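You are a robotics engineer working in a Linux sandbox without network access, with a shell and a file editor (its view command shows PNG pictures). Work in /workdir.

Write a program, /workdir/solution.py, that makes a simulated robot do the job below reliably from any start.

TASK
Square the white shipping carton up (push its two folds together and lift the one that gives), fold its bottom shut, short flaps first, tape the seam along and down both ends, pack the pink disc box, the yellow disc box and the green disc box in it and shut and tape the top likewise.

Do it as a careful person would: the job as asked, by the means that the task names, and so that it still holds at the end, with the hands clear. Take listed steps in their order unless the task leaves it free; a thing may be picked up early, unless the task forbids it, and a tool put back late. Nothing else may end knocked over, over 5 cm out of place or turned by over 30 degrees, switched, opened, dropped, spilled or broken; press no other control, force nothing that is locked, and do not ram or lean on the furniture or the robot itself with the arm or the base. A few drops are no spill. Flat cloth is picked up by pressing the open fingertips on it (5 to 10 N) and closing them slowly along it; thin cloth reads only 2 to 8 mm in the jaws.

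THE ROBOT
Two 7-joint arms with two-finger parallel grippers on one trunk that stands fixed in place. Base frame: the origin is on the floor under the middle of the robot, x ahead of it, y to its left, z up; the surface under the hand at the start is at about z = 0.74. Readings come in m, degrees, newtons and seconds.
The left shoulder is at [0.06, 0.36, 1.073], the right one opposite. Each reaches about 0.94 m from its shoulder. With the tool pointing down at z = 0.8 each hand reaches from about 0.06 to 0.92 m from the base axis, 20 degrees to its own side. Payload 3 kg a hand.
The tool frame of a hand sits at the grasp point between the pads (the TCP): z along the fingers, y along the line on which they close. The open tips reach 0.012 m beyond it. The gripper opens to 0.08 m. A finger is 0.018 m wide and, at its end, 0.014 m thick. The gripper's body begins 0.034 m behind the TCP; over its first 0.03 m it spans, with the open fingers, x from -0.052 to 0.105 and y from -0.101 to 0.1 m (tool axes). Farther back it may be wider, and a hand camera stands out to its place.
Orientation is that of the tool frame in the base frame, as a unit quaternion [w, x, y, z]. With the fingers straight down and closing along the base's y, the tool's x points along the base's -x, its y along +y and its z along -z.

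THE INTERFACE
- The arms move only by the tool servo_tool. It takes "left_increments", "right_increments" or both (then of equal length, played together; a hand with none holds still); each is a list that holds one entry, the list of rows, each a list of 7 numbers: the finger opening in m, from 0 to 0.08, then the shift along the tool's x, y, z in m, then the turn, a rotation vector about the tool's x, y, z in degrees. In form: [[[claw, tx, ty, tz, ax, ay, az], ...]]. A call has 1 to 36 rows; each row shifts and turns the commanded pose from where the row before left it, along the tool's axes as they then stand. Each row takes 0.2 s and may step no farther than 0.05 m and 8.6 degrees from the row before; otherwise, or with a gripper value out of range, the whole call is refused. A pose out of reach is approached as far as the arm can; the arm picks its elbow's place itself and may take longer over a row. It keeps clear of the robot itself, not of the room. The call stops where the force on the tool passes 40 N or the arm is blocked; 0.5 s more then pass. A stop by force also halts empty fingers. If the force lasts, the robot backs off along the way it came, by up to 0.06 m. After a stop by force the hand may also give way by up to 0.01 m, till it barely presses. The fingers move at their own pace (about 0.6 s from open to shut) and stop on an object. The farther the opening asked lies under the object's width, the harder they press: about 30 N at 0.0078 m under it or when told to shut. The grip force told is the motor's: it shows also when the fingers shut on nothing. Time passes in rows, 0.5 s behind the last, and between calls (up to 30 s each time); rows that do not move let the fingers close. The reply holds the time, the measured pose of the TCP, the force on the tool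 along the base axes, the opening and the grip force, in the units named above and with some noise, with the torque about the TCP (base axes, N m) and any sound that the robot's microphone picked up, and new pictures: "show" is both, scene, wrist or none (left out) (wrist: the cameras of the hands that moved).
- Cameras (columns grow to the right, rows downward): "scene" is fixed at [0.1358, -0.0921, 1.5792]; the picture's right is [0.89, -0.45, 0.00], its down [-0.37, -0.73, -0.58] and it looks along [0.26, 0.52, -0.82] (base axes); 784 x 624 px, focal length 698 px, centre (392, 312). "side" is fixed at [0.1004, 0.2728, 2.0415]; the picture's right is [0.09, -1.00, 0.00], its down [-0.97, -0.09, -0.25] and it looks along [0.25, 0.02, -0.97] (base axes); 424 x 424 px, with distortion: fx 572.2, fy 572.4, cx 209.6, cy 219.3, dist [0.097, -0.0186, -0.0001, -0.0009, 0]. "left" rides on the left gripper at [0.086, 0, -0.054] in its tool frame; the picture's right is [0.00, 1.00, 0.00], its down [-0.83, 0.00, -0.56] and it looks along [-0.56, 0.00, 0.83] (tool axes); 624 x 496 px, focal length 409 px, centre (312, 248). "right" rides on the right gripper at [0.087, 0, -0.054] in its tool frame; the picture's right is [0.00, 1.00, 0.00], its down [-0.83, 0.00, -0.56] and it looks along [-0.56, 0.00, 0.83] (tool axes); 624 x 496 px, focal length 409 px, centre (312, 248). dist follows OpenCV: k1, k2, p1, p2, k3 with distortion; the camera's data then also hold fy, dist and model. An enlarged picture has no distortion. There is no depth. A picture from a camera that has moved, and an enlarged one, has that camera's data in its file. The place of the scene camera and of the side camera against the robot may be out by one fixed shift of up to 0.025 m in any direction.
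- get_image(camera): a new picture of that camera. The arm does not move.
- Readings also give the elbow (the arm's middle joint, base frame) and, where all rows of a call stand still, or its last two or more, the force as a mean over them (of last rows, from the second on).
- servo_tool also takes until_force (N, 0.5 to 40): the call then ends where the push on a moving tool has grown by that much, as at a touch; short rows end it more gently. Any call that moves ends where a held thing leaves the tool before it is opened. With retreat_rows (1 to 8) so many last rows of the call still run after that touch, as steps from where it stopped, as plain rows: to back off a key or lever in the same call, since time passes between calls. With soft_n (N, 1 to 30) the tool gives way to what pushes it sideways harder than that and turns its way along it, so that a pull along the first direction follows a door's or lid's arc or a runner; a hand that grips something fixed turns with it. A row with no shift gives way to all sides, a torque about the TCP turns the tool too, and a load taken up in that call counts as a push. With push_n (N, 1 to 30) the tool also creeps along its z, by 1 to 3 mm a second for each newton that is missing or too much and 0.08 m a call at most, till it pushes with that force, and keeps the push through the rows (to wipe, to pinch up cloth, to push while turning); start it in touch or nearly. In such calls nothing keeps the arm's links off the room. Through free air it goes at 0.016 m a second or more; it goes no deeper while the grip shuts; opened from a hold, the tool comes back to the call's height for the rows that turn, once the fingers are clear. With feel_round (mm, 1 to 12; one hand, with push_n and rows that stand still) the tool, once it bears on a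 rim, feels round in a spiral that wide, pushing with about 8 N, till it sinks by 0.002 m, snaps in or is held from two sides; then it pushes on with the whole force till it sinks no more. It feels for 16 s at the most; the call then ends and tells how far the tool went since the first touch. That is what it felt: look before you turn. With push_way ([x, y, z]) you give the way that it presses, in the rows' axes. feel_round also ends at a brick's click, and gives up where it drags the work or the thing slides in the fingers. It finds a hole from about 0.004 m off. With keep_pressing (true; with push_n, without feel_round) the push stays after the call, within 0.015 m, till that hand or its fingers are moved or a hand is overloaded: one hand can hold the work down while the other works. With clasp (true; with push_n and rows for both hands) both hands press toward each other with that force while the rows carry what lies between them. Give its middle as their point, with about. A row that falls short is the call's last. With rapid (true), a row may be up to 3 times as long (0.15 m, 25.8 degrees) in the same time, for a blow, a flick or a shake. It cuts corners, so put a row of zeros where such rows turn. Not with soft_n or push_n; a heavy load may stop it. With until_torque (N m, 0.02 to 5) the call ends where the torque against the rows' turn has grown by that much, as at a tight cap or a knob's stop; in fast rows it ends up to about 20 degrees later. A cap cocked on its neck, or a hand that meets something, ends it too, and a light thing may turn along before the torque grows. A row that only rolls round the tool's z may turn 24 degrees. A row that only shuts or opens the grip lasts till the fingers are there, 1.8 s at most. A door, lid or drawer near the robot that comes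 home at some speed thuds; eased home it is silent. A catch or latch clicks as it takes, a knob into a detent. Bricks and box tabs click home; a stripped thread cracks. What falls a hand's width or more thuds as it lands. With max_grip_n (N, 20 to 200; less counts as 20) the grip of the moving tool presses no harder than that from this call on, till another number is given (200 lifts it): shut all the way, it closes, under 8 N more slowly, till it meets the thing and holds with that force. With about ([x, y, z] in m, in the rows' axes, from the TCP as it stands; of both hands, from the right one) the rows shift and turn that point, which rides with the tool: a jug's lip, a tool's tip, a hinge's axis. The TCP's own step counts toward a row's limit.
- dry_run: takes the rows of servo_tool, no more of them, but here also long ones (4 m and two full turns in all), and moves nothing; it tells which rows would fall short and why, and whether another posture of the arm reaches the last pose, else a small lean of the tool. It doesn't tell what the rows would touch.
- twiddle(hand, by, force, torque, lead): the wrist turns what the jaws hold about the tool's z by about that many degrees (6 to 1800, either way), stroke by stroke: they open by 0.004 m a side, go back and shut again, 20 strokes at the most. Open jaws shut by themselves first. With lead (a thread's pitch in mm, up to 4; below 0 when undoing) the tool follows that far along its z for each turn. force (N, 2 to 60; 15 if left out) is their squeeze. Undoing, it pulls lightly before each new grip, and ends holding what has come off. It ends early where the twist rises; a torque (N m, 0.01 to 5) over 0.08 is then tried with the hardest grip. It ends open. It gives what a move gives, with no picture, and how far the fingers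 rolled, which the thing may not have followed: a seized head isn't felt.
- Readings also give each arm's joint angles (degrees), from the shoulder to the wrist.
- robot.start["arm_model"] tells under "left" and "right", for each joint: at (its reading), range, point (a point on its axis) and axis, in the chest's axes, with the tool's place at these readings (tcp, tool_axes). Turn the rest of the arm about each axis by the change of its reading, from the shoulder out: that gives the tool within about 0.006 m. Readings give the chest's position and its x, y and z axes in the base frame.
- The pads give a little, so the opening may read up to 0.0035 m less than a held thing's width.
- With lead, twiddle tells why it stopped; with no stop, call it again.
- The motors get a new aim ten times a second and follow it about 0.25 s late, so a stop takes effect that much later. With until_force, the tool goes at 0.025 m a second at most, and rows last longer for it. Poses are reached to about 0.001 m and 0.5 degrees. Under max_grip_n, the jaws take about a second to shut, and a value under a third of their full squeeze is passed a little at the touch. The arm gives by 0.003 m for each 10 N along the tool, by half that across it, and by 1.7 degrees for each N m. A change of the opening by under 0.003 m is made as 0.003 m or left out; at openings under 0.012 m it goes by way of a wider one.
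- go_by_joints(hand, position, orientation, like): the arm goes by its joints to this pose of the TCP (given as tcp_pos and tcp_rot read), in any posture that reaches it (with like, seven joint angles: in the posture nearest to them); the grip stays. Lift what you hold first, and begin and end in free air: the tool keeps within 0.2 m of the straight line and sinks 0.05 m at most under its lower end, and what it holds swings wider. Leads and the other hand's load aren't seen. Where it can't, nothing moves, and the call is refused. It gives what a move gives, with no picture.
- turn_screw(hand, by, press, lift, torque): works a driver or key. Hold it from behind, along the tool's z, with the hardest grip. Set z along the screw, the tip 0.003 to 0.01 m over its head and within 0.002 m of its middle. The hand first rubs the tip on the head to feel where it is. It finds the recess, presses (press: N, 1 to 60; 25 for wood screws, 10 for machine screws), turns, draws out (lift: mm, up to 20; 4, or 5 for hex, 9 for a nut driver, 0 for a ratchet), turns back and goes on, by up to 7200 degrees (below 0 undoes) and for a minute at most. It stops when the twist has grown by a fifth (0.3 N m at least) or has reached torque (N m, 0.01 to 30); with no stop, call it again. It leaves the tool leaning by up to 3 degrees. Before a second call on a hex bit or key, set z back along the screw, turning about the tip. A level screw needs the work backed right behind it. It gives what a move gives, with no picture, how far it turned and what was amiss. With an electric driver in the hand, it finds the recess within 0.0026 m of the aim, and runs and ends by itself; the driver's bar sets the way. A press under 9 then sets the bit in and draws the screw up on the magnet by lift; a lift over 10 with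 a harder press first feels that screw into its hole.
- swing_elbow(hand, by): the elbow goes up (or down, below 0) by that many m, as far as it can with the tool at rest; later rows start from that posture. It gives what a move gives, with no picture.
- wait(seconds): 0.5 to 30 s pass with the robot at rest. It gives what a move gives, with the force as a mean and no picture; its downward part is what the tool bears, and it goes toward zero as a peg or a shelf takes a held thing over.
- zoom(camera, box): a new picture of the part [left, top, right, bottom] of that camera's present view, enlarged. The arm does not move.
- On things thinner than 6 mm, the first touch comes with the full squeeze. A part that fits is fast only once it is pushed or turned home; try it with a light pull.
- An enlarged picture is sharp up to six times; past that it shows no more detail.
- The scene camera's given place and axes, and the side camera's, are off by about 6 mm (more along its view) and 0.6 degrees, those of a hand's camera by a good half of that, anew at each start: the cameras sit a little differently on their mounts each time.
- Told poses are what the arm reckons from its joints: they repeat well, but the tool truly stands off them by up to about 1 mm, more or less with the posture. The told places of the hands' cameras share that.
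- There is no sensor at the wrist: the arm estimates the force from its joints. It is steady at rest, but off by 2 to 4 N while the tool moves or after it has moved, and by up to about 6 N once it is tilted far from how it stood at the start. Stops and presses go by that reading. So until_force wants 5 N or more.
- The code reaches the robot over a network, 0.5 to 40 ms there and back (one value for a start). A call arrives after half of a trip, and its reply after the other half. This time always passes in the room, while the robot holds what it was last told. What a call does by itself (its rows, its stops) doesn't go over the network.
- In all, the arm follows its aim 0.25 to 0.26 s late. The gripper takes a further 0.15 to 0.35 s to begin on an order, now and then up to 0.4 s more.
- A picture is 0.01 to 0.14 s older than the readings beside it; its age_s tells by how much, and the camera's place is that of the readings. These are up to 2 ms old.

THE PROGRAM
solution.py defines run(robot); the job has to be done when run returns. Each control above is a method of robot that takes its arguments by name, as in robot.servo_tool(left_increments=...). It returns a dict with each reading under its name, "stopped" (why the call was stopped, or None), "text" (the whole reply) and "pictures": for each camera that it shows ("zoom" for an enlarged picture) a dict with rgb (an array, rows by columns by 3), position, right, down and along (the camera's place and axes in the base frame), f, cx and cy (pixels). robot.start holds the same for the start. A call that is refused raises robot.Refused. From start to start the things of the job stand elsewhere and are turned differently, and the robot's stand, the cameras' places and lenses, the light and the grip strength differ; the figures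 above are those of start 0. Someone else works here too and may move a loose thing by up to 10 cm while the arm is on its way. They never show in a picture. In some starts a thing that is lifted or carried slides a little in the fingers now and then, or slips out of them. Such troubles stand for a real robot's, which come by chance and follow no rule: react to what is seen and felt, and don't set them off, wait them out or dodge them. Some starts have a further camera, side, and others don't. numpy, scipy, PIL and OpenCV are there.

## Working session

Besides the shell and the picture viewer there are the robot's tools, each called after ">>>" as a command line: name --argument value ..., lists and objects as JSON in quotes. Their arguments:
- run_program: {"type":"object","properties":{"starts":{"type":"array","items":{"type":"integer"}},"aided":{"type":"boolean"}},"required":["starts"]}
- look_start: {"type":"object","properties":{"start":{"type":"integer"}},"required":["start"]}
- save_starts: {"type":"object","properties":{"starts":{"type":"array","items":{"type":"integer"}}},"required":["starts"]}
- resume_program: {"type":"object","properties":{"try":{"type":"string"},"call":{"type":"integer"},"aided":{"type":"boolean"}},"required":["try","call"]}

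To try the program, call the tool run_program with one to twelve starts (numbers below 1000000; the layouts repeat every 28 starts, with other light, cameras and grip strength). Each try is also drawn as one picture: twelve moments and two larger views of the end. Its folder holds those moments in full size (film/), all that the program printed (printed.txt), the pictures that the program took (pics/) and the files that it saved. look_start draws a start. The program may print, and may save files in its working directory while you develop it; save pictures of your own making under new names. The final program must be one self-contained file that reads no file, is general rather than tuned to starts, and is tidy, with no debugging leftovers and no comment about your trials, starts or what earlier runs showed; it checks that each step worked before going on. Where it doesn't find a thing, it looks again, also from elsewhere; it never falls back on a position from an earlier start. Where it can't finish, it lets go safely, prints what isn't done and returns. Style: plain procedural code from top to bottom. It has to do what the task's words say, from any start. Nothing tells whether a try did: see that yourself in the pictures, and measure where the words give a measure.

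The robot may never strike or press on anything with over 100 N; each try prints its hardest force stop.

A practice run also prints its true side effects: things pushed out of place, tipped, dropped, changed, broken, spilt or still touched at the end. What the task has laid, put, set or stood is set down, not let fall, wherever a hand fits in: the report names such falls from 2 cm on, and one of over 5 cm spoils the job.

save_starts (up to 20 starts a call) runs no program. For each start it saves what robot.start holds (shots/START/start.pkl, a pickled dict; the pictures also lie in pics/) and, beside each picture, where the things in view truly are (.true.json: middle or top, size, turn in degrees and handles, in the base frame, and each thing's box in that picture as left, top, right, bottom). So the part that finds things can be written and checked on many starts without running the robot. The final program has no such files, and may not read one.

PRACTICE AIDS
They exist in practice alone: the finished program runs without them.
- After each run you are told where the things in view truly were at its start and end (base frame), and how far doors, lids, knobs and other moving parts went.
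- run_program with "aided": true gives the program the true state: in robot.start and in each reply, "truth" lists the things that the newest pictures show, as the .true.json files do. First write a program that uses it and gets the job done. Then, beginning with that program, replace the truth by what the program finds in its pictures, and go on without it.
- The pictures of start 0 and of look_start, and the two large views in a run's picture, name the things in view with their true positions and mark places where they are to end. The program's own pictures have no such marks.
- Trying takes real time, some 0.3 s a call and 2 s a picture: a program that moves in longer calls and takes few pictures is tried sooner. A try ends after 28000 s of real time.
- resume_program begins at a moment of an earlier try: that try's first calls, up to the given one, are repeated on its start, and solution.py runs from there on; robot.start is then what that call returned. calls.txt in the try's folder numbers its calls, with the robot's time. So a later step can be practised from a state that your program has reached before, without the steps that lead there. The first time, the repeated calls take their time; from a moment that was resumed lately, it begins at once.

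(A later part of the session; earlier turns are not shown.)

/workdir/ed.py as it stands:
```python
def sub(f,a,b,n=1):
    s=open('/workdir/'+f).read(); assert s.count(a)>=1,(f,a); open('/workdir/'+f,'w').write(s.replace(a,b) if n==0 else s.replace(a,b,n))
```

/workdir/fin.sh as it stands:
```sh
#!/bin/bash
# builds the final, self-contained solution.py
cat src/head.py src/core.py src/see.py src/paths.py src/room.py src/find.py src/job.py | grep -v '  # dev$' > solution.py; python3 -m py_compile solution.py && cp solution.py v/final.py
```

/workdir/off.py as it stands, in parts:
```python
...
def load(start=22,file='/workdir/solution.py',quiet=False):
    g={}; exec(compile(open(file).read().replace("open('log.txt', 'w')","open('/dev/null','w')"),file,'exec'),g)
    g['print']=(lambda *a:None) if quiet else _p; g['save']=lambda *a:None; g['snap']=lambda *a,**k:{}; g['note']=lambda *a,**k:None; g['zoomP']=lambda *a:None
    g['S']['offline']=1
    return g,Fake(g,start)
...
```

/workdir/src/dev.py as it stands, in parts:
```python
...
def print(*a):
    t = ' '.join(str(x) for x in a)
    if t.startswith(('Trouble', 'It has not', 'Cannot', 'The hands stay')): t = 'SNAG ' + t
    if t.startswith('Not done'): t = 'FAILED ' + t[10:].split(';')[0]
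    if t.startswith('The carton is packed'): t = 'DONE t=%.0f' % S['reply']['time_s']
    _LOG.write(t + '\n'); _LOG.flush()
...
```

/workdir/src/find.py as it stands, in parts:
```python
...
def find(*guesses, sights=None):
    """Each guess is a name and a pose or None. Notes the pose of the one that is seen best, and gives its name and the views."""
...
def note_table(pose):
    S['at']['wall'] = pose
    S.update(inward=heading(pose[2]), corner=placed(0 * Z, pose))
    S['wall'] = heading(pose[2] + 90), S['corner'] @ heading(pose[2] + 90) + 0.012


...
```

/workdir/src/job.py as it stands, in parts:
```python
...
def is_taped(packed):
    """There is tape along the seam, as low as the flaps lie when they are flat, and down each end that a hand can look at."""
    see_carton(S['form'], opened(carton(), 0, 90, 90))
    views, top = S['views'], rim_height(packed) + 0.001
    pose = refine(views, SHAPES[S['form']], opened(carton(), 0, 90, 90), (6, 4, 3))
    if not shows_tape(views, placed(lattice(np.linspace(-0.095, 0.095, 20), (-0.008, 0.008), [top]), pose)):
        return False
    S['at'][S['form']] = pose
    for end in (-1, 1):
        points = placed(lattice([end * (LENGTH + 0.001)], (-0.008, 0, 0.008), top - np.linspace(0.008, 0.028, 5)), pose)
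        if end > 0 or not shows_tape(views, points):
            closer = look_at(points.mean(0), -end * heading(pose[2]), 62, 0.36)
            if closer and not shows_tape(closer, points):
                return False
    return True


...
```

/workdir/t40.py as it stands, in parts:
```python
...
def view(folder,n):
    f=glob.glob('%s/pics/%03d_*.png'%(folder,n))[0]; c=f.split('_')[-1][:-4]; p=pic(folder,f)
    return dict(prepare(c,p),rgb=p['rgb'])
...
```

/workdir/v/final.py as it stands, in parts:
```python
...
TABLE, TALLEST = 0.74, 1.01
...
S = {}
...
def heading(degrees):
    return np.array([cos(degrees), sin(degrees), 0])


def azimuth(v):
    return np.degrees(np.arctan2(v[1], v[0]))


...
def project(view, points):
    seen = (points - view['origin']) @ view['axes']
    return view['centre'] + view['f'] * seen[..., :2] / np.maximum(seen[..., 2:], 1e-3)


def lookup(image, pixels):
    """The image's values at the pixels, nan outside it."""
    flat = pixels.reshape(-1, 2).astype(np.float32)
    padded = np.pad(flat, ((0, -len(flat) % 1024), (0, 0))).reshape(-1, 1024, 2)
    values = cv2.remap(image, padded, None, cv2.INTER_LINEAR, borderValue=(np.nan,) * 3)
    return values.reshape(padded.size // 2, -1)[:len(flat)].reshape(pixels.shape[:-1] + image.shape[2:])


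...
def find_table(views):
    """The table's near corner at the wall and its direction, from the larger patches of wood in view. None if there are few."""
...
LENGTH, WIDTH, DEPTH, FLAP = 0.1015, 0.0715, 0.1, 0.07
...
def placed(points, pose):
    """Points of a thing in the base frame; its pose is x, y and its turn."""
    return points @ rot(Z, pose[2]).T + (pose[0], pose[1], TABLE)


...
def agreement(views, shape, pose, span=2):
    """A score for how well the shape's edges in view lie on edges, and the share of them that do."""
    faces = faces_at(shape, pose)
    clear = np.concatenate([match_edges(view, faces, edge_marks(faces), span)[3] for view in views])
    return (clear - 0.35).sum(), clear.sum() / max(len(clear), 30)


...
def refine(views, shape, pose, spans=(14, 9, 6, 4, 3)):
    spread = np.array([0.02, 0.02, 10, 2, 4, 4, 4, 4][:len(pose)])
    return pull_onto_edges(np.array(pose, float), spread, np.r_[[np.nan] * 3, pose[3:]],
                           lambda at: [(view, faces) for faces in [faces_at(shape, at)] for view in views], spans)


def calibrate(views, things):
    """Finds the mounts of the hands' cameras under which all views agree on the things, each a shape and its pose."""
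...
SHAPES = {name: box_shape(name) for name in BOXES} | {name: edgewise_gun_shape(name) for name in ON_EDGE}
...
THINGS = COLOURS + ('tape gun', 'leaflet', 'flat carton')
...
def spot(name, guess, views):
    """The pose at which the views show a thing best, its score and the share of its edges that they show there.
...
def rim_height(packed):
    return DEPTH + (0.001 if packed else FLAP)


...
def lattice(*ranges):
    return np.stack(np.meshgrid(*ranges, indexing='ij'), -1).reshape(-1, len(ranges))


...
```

View /workdir/v/a.png

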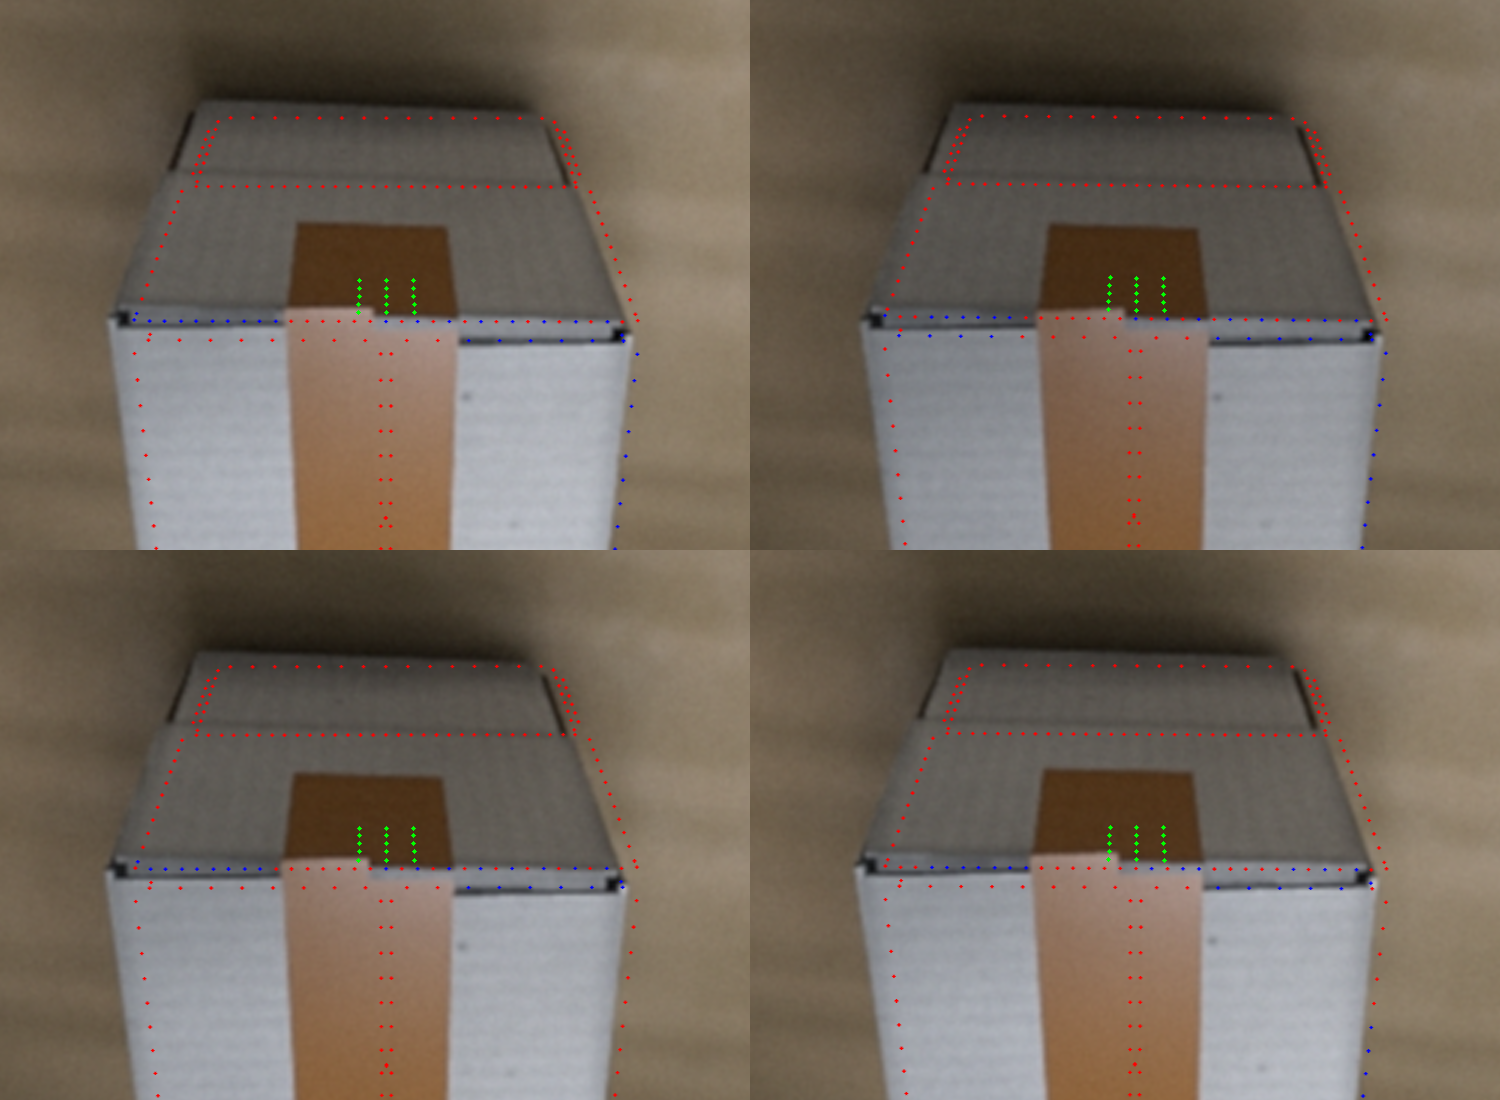

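```bash
cd /workdir && cat > t42.py <<'EOF'
from t40 import *
import pickle,itertools
exec(open('src/find.py').read())
def judge(*a): pass
def brief(*a): return ''
def park(*a): pass
def mounts_of(folder):
    S['casts']={}; S['mounts']=np.zeros((2,6)); S['at']={}
    fs=sorted(glob.glob(folder+'/pics/*.png')); fs=[f for f in fs if not os.path.basename(f).startswith('000')]
    ns=[int(os.path.basename(f)[:3]) for f in fs]
    first=[view(folder,n) for n in ns[:3]]
    S['left']=(first[0]['origin']+first[0]['axes']@np.array([0,0,0.1]),)
    table=find_table(first)
    note_table(refine(first[:2], table_shape, table, (30, 22, 14, 9, 6)))
    views=[view(folder,n) for n in ns[3:5]]
    seen = [(table_shape, refine(views + first[:2], table_shape, S['at']['wall'], (22, 14, 9, 6)))]
    seen += [(SHAPES[name], pose) for name in THINGS for pose, _, share in [spot(name, None, views)] if share > 0.3]
    note_table(calibrate(views + first[:2], seen)[0])
    return ns
out=[]
for folder in sorted(glob.glob('runs/12[0]_start*')+glob.glob('runs/118_start*')):
    ns=mounts_of(folder)
    for i,n in enumerate(ns):
        f=glob.glob('%s/pics/%03d_*.json'%(folder,n))[0]
        if 'scene' in f: continue
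        d=json.load(open(f)); al=np.array(d['along']); tg=np.array(d['position'])+0.36*al
        slope=np.degrees(np.arcsin(-al[2]))
        for packed in (0,1):
            if min(abs(slope-62),abs(slope-50))<1.5 and abs(tg[2]-(TABLE+rim_height(packed)-0.017))<0.008:
                j=i-1
                while not (ns[j]==ns[j-1]+1 and glob.glob('%s/pics/%03d_right.png'%(folder,ns[j]))): j-=1
                V=[view(folder,ns[j-1]),view(folder,ns[j])]; C=view(folder,n)
                shape=SHAPES['standing carton' if packed else 'standing sleeve']
                yw=azimuth(S['inward']); end=1 if al@S['inward']<0 else -1
                gs=[np.r_[(tg-end*0.1025*heading(y))[:2],y,0,90,90,90,90] for y in yw+np.arange(-30,31,6)]
                g=max(gs,key=lambda g:agreement(V,shape,g,5))
                pose=refine(V,shape,g); pose=refine(V,shape,np.r_[pose[:3],0,90,90,90,90],(6,4,3))
                out.append((folder,n,packed,end,pose,[{k:v for k,v in w.items()} for w in V],C))
                print(folder,n,packed,end,np.round(pose[:4],3),round(slope),flush=True)
                pickle.dump(out[-1],open('/tmp/tp_%s_%d.pkl'%(folder[5:],n),'wb')); out.pop()
EOF
time python3 t42.py
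```

```text
runs/118_start101 230 0 1 [0.526 0.114 8.528 1.853] 62
runs/118_start102 241 0 1 [ 0.532  0.099  7.379 -0.095] 62
runs/118_start103 226 0 1 [ 0.519  0.134  5.652 -0.024] 62
runs/118_start104 295 0 1 [0.502 0.113 7.088 0.305] 62
runs/118_start105 206 0 1 [0.526 0.104 5.767 0.008] 62
runs/118_start106 205 0 1 [ 0.538  0.081  6.097 -0.153] 62
runs/118_start107 204 0 1 [0.549 0.119 5.081 0.125] 62
runs/118_start108 204 0 1 [ 0.551  0.098  4.85  -0.175] 62
runs/118_start110 224 0 1 [0.522 0.099 5.471 0.042] 62
runs/118_start92 253 0 1 [  0.633  -0.263 -12.975   0.148] 62
runs/118_start94 227 0 1 [ 0.594  0.101  6.104 -0.059] 62
runs/118_start95 223 0 1 [ 0.546  0.121  5.561 -0.174] 61
runs/120_start111 206 0 1 [ 0.495  0.119  5.772 -0.116] 61
runs/120_start112 203 0 1 [0.444 0.148 4.411 0.189] 62
runs/120_start113 201 0 1 [ 0.543  0.128  7.993 -0.382] 62
runs/120_start114 201 0 1 [ 0.549  0.102  5.843 -0.232] 62
runs/120_start115 203 0 1 [ 0.51   0.104 11.912 -0.144] 62
runs/120_start116 235 0 1 [ 0.52   0.115  5.554 -0.195] 62
runs/120_start117 232 0 1 [ 0.514  0.113  5.642 -0.045] 62
runs/120_start118 204 0 1 [0.527 0.134 5.631 0.088] 61
runs/120_start119 275 0 1 [0.497 0.099 4.418 2.235] 62
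runs/120_start119 276 0 1 [0.497 0.099 4.418 2.234] 62
runs/120_start119 350 0 1 [0.499 0.1   5.26  2.24 ] 62
runs/120_start119 351 0 1 [0.499 0.1   5.26  2.239] 62
runs/120_start119 426 0 1 [0.501 0.099 6.336 2.257] 62
runs/120_start119 427 0 1 [0.501 0.099 6.305 2.226] 62
runs/120_start119 499 0 1 [0.503 0.099 6.898 2.193] 62
runs/120_start120 235 0 1 [  0.626  -0.267 -12.087   2.329] 62
runs/120_start120 237 0 1 [  0.626  -0.267 -12.077   2.333] 62
runs/120_start120 319 0 1 [ 0.63  -0.267 -8.812  2.48 ] 62
runs/120_start121 242 0 1 [0.519 0.137 6.429 0.081] 62
runs/120_start122 222 0 1 [ 0.587  0.103  6.534 -0.13 ] 62
real	1m38.253s
user	1m48.517s
sys	0m3.304s
```

```bash
cd /workdir && rm /tmp/tp_*; python3 - <<'EOF'
from ed import sub
sub('t42.py',"""        for packed in (0,1):
            if min(abs(slope-62),abs(slope-50))<1.5 and abs(tg[2]-(TABLE+rim_height(packed)-0.017))<0.008:""","""        last=i==len(ns)-1
        for packed in ([1] if n>ns[-1]*0.6 and '119' not in folder else [0]):
            if min(abs(slope-62),abs(slope-50))<1.5 and al@S['inward']<0 and tg[2]>TABLE+0.075 and (last or ns[i+1]!=n+1 or glob.glob('%s/pics/%03d_right.png'%(folder,n+2))) and ns[i-1]!=n-1 and n>190:""")
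sub('t42.py',"round(slope),","round(slope),round(tg[2]-TABLE,3),")
EOF
time python3 t42.py
```

```text
runs/118_start101 230 0 1 [0.526 0.114 8.528 1.853] 62 0.152
runs/118_start101 566 1 1 [ 0.534  0.121  3.577 -2.106] 62 0.101
runs/118_start102 241 0 1 [ 0.532  0.099  7.379 -0.095] 62 0.153
runs/118_start102 602 1 1 [ 0.553  0.091  9.357 -0.243] 62 0.1
runs/118_start103 226 0 1 [ 0.519  0.134  5.652 -0.024] 62 0.153
runs/118_start103 513 1 1 [ 0.516  0.127 -0.026 -0.11 ] 62 0.099
runs/118_start104 295 0 1 [0.502 0.113 7.088 0.305] 62 0.152
runs/118_start104 568 1 1 [ 0.49   0.101  0.478 -0.121] 62 0.099
runs/118_start105 206 0 1 [0.526 0.104 5.767 0.008] 62 0.154
runs/118_start105 454 1 1 [ 0.525  0.094  0.931 -0.237] 62 0.102
runs/118_start106 205 0 1 [ 0.538  0.081  6.097 -0.153] 62 0.152
runs/118_start106 457 1 1 [ 0.571  0.074 -0.666 -0.095] 62 0.101
runs/118_start107 204 0 1 [0.549 0.119 5.081 0.125] 62 0.152
runs/118_start107 500 1 1 [ 0.555  0.105 -0.008 -0.159] 62 0.1
runs/118_start108 204 0 1 [ 0.551  0.098  4.85  -0.175] 62 0.154
runs/118_start108 458 1 1 [ 0.547  0.087  1.256 -0.258] 62 0.101
runs/118_start110 224 0 1 [0.522 0.099 5.471 0.042] 62 0.153
runs/118_start110 475 1 1 [ 0.499  0.086 -0.572 -0.137] 62 0.101
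runs/118_start92 253 0 1 [  0.633  -0.263 -12.975   0.148] 62 0.154
runs/118_start92 556 1 1 [  0.646  -0.259 -13.193  -2.259] 62 0.099
runs/118_start94 227 0 1 [ 0.594  0.101  6.104 -0.059] 62 0.153
runs/118_start94 501 1 1 [ 0.612  0.096  2.868 -0.05 ] 62 0.101
runs/118_start95 223 0 1 [ 0.546  0.121  5.561 -0.174] 61 0.154
runs/118_start95 489 1 1 [ 0.536  0.111  1.896 -0.135] 62 0.102
runs/120_start111 206 0 1 [ 0.495  0.119  5.772 -0.116] 61 0.153
runs/120_start111 482 1 1 [ 0.494  0.106  2.134 -0.018] 62 0.101
runs/120_start112 203 0 1 [0.444 0.148 4.411 0.189] 62 0.152
runs/120_start112 455 1 1 [ 0.445  0.143 -1.366 -0.207] 62 0.099
runs/120_start113 201 0 1 [ 0.543  0.128  7.993 -0.382] 62 0.154
runs/120_start113 506 1 1 [ 0.552  0.102 -0.948 -0.138] 62 0.101
runs/120_start114 201 0 1 [ 0.549  0.102  5.843 -0.232] 62 0.153
runs/120_start114 446 1 1 [ 0.55   0.091 -1.003 -0.18 ] 61 0.099
runs/120_start115 203 0 1 [ 0.51   0.104 11.912 -0.144] 62 0.152
runs/120_start115 476 1 1 [ 0.513  0.09   6.15  -0.105] 62 0.1
runs/120_start116 235 0 1 [ 0.52   0.115  5.554 -0.195] 62 0.154
runs/120_start116 501 1 1 [ 0.519  0.101  0.765 -0.068] 62 0.1
runs/120_start117 232 0 1 [ 0.514  0.113  5.642 -0.045] 62 0.154
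runs/120_start117 503 1 1 [ 0.497  0.095  1.938 -0.143] 62 0.099
runs/120_start118 204 0 1 [0.527 0.134 5.631 0.088] 61 0.154
runs/120_start118 472 1 1 [ 0.519  0.122  0.485 -0.035] 62 0.1
runs/120_start119 275 0 1 [0.497 0.099 4.418 2.235] 62 0.152
runs/120_start119 350 0 1 [0.499 0.1   5.26  2.24 ] 62 0.153
runs/120_start119 426 0 1 [0.501 0.099 6.336 2.257] 62 0.153
runs/120_start119 499 0 1 [0.503 0.099 6.898 2.193] 62 0.154
runs/120_start120 235 0 1 [  0.626  -0.267 -12.087   2.329] 62 0.153
runs/120_start120 319 0 1 [ 0.63  -0.267 -8.812  2.48 ] 62 0.153
runs/120_start120 654 1 1 [  0.623  -0.258 -12.365  -2.459] 62 0.101
runs/120_start120 730 1 1 [  0.623  -0.258 -12.334  -2.36 ] 62 0.101
runs/120_start120 805 1 1 [  0.625  -0.259 -12.184  -2.484] 61 0.1
runs/120_start120 875 1 1 [  0.627  -0.259 -11.912  -2.519] 62 0.102
runs/120_start120 951 1 1 [  0.627  -0.259 -11.811  -2.39 ] 62 0.101
runs/120_start121 242 0 1 [0.519 0.137 6.429 0.081] 62 0.153
runs/120_start121 514 1 1 [0.511 0.14  1.984 0.047] 62 0.1
runs/120_start122 222 0 1 [ 0.587  0.103  6.534 -0.13 ] 62 0.153
runs/120_start122 490 1 1 [ 0.59   0.096  2.13  -0.146] 62 0.1
real	1m42.905s
user	1m53.615s
sys	0m4.026s
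```

```bash
cd /workdir && cat > t43.py <<'EOF'
from t40 import *
import pickle
ds=np.arange(0,0.072,0.004)
print(' '*28,''.join('%d'%(d*100) for d in ds))
for f in sorted(glob.glob('/tmp/tp_*')):
    folder,n,packed,end,pose,V,C=pickle.load(open(f,'rb'))
    top=rim_height(packed)+0.001; s='%-18s %4d %d  '%(folder[5:],n,packed)
    for e,vs in ((1,[C]),(-1,V)):
        for v in vs:
            for d in ds:
                pts=placed(lattice([e*(LENGTH+0.001)],(-0.008,0,0.008),[top-d]),pose)
                t=lookup(v['tone'],project(v,pts))[:,:2].sum(1)
                s+='?' if np.isnan(t).any() else '.12#'[int((t>0.5).sum())]
            s+=' | '
    pts=placed(lattice(np.linspace(-0.095, 0.095, 20), (-0.008, 0.008), [top]), pose)
    s+=' '.join('%.2f/%.2f'%(np.mean(t>0.5),np.nanmin(t)) for v in V for t in [lookup(v['tone'],project(v,pts))[:,:2].sum(1)])
    print(s)
EOF
python3 t43.py 2>/dev/null
```

```text
                             000112223344455666
118_start101        230 0  .2#############2.. | 111....22######222 | 22############21.. | 1.00/0.93 1.00/0.97
118_start101        566 1  ..1############### | 222############### | 11################ | 1.00/0.86 1.00/0.95
118_start102        241 0  .2##############.. | #21.22#222222..... | 21#############... | 1.00/0.86 1.00/0.96
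118_start102        602 1  .################# | ##22###22222222222 | 12################ | 1.00/0.82 1.00/0.96
118_start103        226 0  .2##############.. | ##222#22####22221. | 222############1.. | 1.00/0.86 1.00/0.95
118_start103        513 1  .################# | ################## | ################## | 1.00/0.73 1.00/0.94
118_start104        295 0  ..1##############1 | #211.2########22.. | .1#############... | 1.00/0.92 1.00/1.01
118_start104        568 1  ...############### | 222#########2##2#2 | ################## | 1.00/0.78 1.00/0.97
118_start105        206 0  .###############.. | 2111#########2.... | 11#############... | 1.00/0.91 1.00/0.98
118_start105        454 1  .################# | 22################ | #211############## | 1.00/0.77 1.00/0.98
118_start106        205 0  1##############... | 22############2... | 21#############... | 1.00/0.81 1.00/0.94
118_start106        457 1  ################## | 22################ | 112############### | 1.00/0.83 1.00/0.94
118_start107        204 0  ###############... | 21###########1.... | ..2############... | 1.00/0.89 1.00/0.99
118_start107        500 1  ################## | 2#2############### | #1################ | 1.00/0.74 1.00/0.95
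118_start108        204 0  ##############.... | ##22###########22. | 22#############... | 1.00/0.82 1.00/0.93
118_start108        458 1  ################## | 122############### | 2################# | 1.00/0.68 1.00/0.90
118_start110        224 0  .###############.. | ##11##########.... | 2#############2... | 1.00/0.90 1.00/0.96
118_start110        475 1  ..################ | #2################ | ################## | 1.00/0.76 1.00/0.87
118_start92         253 0  .1#############... | ##########2....... | 2222222222........ | 0.97/0.43 1.00/0.55
118_start92         556 1  ################## | 22################ | 1112############## | 1.00/0.82 1.00/0.90
118_start94         227 0  .##############... | #.11##########2... | 11#############... | 1.00/0.82 1.00/0.91
118_start94         501 1  .################# | ##2############### | 12################ | 1.00/0.81 1.00/0.96
118_start95         223 0  .###############.. | 12###########2.... | 11#############... | 1.00/0.90 1.00/0.95
118_start95         489 1  .################# | 222############### | 2112############## | 1.00/0.82 1.00/0.97
120_start111        206 0  .2##############.. | ###############1.. | 11#############... | 1.00/0.93 1.00/0.96
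120_start111        482 1  .################# | ################## | 211############### | 1.00/0.83 1.00/0.96
120_start112        203 0  ..##############.. | ##2############2.. | 12############.... | 1.00/0.94 1.00/1.00
120_start112        455 1  .################# | 222############### | 2212############## | 1.00/0.89 1.00/1.00
120_start113        201 0  .##############... | ######212111...... | #12#############.. | 1.00/0.79 1.00/0.95
120_start113        506 1  .################# | 2222############## | 22################ | 1.00/0.76 1.00/0.94
120_start114        201 0  ###############... | ######222222222222 | 112############... | 1.00/0.86 1.00/0.93
120_start114        446 1  1################# | 22################ | 1112############## | 1.00/0.72 1.00/0.91
120_start115        203 0  ##############1... | 1.2###########.... | 22#############... | 1.00/0.90 1.00/0.96
120_start115        476 1  ..################ | 22################ | 112############### | 1.00/0.85 1.00/0.95
120_start116        235 0  .###############.. | #222##########1... | 11############2... | 1.00/0.89 1.00/0.98
120_start116        501 1  ..################ | ##22############## | 2212############## | 1.00/0.82 1.00/0.95
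120_start117        232 0  .###############.. | ##212##########22. | 2#############.... | 1.00/0.89 1.00/0.91
120_start117        503 1  .################# | #######222222#2222 | 22################ | 1.00/0.84 1.00/0.96
120_start118        204 0  .##############2.. | #22.1#########2... | .1############.... | 1.00/0.92 1.00/0.98
120_start118        472 1  .################# | 222############### | 21################ | 1.00/0.77 1.00/0.97
120_start119        275 0  ...2#############1 | 111.1########2.... | 122###########21.. | 1.00/0.92 1.00/1.02
120_start119        350 0  ...2#############. | 11112#######21.... | 22#############1.. | 1.00/0.92 1.00/1.02
120_start119        426 0  ...2#############. | 111.12######21.... | 22#############1.. | 1.00/0.95 1.00/1.02
120_start119        499 0  ...2#############1 | 211112######2..... | 22#############1.. | 1.00/0.95 1.00/1.01
120_start120        235 0  ....1############# | 112##########2.... | 12###########21... | 1.00/0.92 1.00/0.98
120_start120        319 0  #212############## | 111##########2.... | 1############2.... | 1.00/0.92 1.00/0.92
120_start120        654 1  ....2############# | 122############### | 112############### | 1.00/0.85 1.00/0.92
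120_start120        730 1  1111############## | 1222############## | 21################ | 1.00/0.87 1.00/0.89
120_start120        805 1  #111############## | 122############### | 212############### | 1.00/0.84 1.00/0.93
120_start120        875 1  2111############## | 122############### | 211############### | 1.00/0.86 1.00/0.93
120_start120        951 1  #111############## | 122############### | 212############### | 1.00/0.87 1.00/0.88
120_start121        242 0  ##############.... | ###1########22.... | ..1###########.... | 1.00/0.93 1.00/0.97
120_start121        514 1  ################## | ################## | ################## | 1.00/0.78 1.00/0.95
120_start122        222 0  .###############.. | 1122########2..... | 11#############... | 1.00/0.87 1.00/0.96
120_start122        490 1  .################# | 222############### | 21################ | 1.00/0.74 1.00/0.94
```

```bash
cd /workdir && python3 - <<'EOF'
from ed import sub
sub('src/job.py',"top - np.linspace(0.008, 0.028, 5)), pose)","top - np.linspace(0.02, 0.036, 5)), pose)")
EOF
./fin.sh; python3 lint.py; grep -n "0.02, 0.036" solution.py; for s in 92 101 102; do echo == $s; grep -h "truth\|^[0-9 ]*s\? *--\|flaps" runs/118_start$s/printed.txt | cut -c1-170 | head -40; done; head -30 runs/118_start92/printed.txt | cut -c1-160
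```

```text
shadow frame z
shadow frame x
shadow measured x
shadow measured y
shadow measured z
shadow servo a
shadow arm_balls back
shadow postures a
shadow above back
shadow travel x
shadow travel y
shadow travel z
shadow park x
shadow park y
shadow likeness a
shadow find_table x
shadow find_table y
shadow panel middle
shadow panel a
shadow block middle
shadow block half
shadow block x
shadow block y
shadow block z
shadow block a
shadow disc middle
shadow disc a
shadow box_shape name
shadow on_edge name
shadow edgewise_gun_shape name
shadow flat_shape y
shadow flat_shape z
shadow flat_shape half
shadow flat_shape x
shadow search name
shadow best_fit a
shadow table_places a
shadow wood_at x
shadow wood_at y
shadow edgewise_gun_spots name
shadow edgewise_gun_spots x
shadow edgewise_gun_spots z
shadow edgewise_gun_spots a
shadow spot name
shadow smooth a
shadow fold_poses lean
shadow fold_poses middle
shadow standing_path middle
shadow gun_peek name
shadow hinge lean
shadow roll_grasp name
shadow roll_grasp lean
shadow gun_press name
shadow gun_press lean
shadow rolling lean
shadow clasp_poses middle
shadow box_grasp lean
shadow top_press lean
shadow righting_path middle
shadow genexpr half
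shadow genexpr half
shadow hand_points x
shadow hand_points y
shadow hand_points z
shadow gap_to name
shadow gap_to middle
shadow gap_to half
shadow gap_to lean
shadow room name
shadow crowding name
shadow crowding colour
shadow other_things name
shadow wanted_grasps name
shadow easy_grasps name
shadow sliding_holds name
shadow sliding_holds lean
shadow grasp_room name
shadow free_places name
shadow free_places half
shadow sliding_paths name
shadow returning_paths name
shadow handier_place name
shadow dragging_paths name
shadow dragging_paths lean
shadow toppling_paths name
shadow toppling_paths lean
shadow righting_paths name
shadow find name
shadow genexpr name
shadow find_again name
shadow forget name
shadow genexpr name
shadow genexpr name
shadow genexpr name
shadow genexpr name
shadow survey name
shadow see_carton form
shadow seen_again name
shadow approach name
shadow lower_onto name
shadow slide_box name
shadow shift_box name
shadow clear_places colour
shadow lay_out colour
shadow tape_wall lean
shadow run_tape lean
shadow drag_gun name
shadow topple_gun name
shadow turn_gun_over name
shadow return_gun name
shadow right_box name
shadow pack colour
shadow pack name
shadow shows_inside colour
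shadow is_packed colour
shadow is_packed middle
undefined []
unused ['box_shape', 'edgewise_gun_shape', 'edgewise_gun_spots', 'is_packed', 'pack', 'run']
2167 lines; >120: 69  >130: 0
{'arms': 4, 'at': 44, 'casts': 3, 'chest': 2, 'corner': 5, 'fallen tape gun': 1, 'flat carton': 1, 'form': 22, 'gun place': 7, 'heard': 4, 'held': 11, 'inward': 9, 'lane': 1, 'lead': 16, 'leaflet': 1, 'left': 3, 'mounts': 4, 'reply': 6, 'right': 6, 'robot': 8, 'slots': 5, 'tape gun': 1, 'views': 3, 'wall': 5, 'work': 15}
2041:        points = placed(lattice([end * (LENGTH + 0.001)], (-0.008, 0, 0.008), top - np.linspace(0.02, 0.036, 5)), pose)
== 92
== 101
== 102
```

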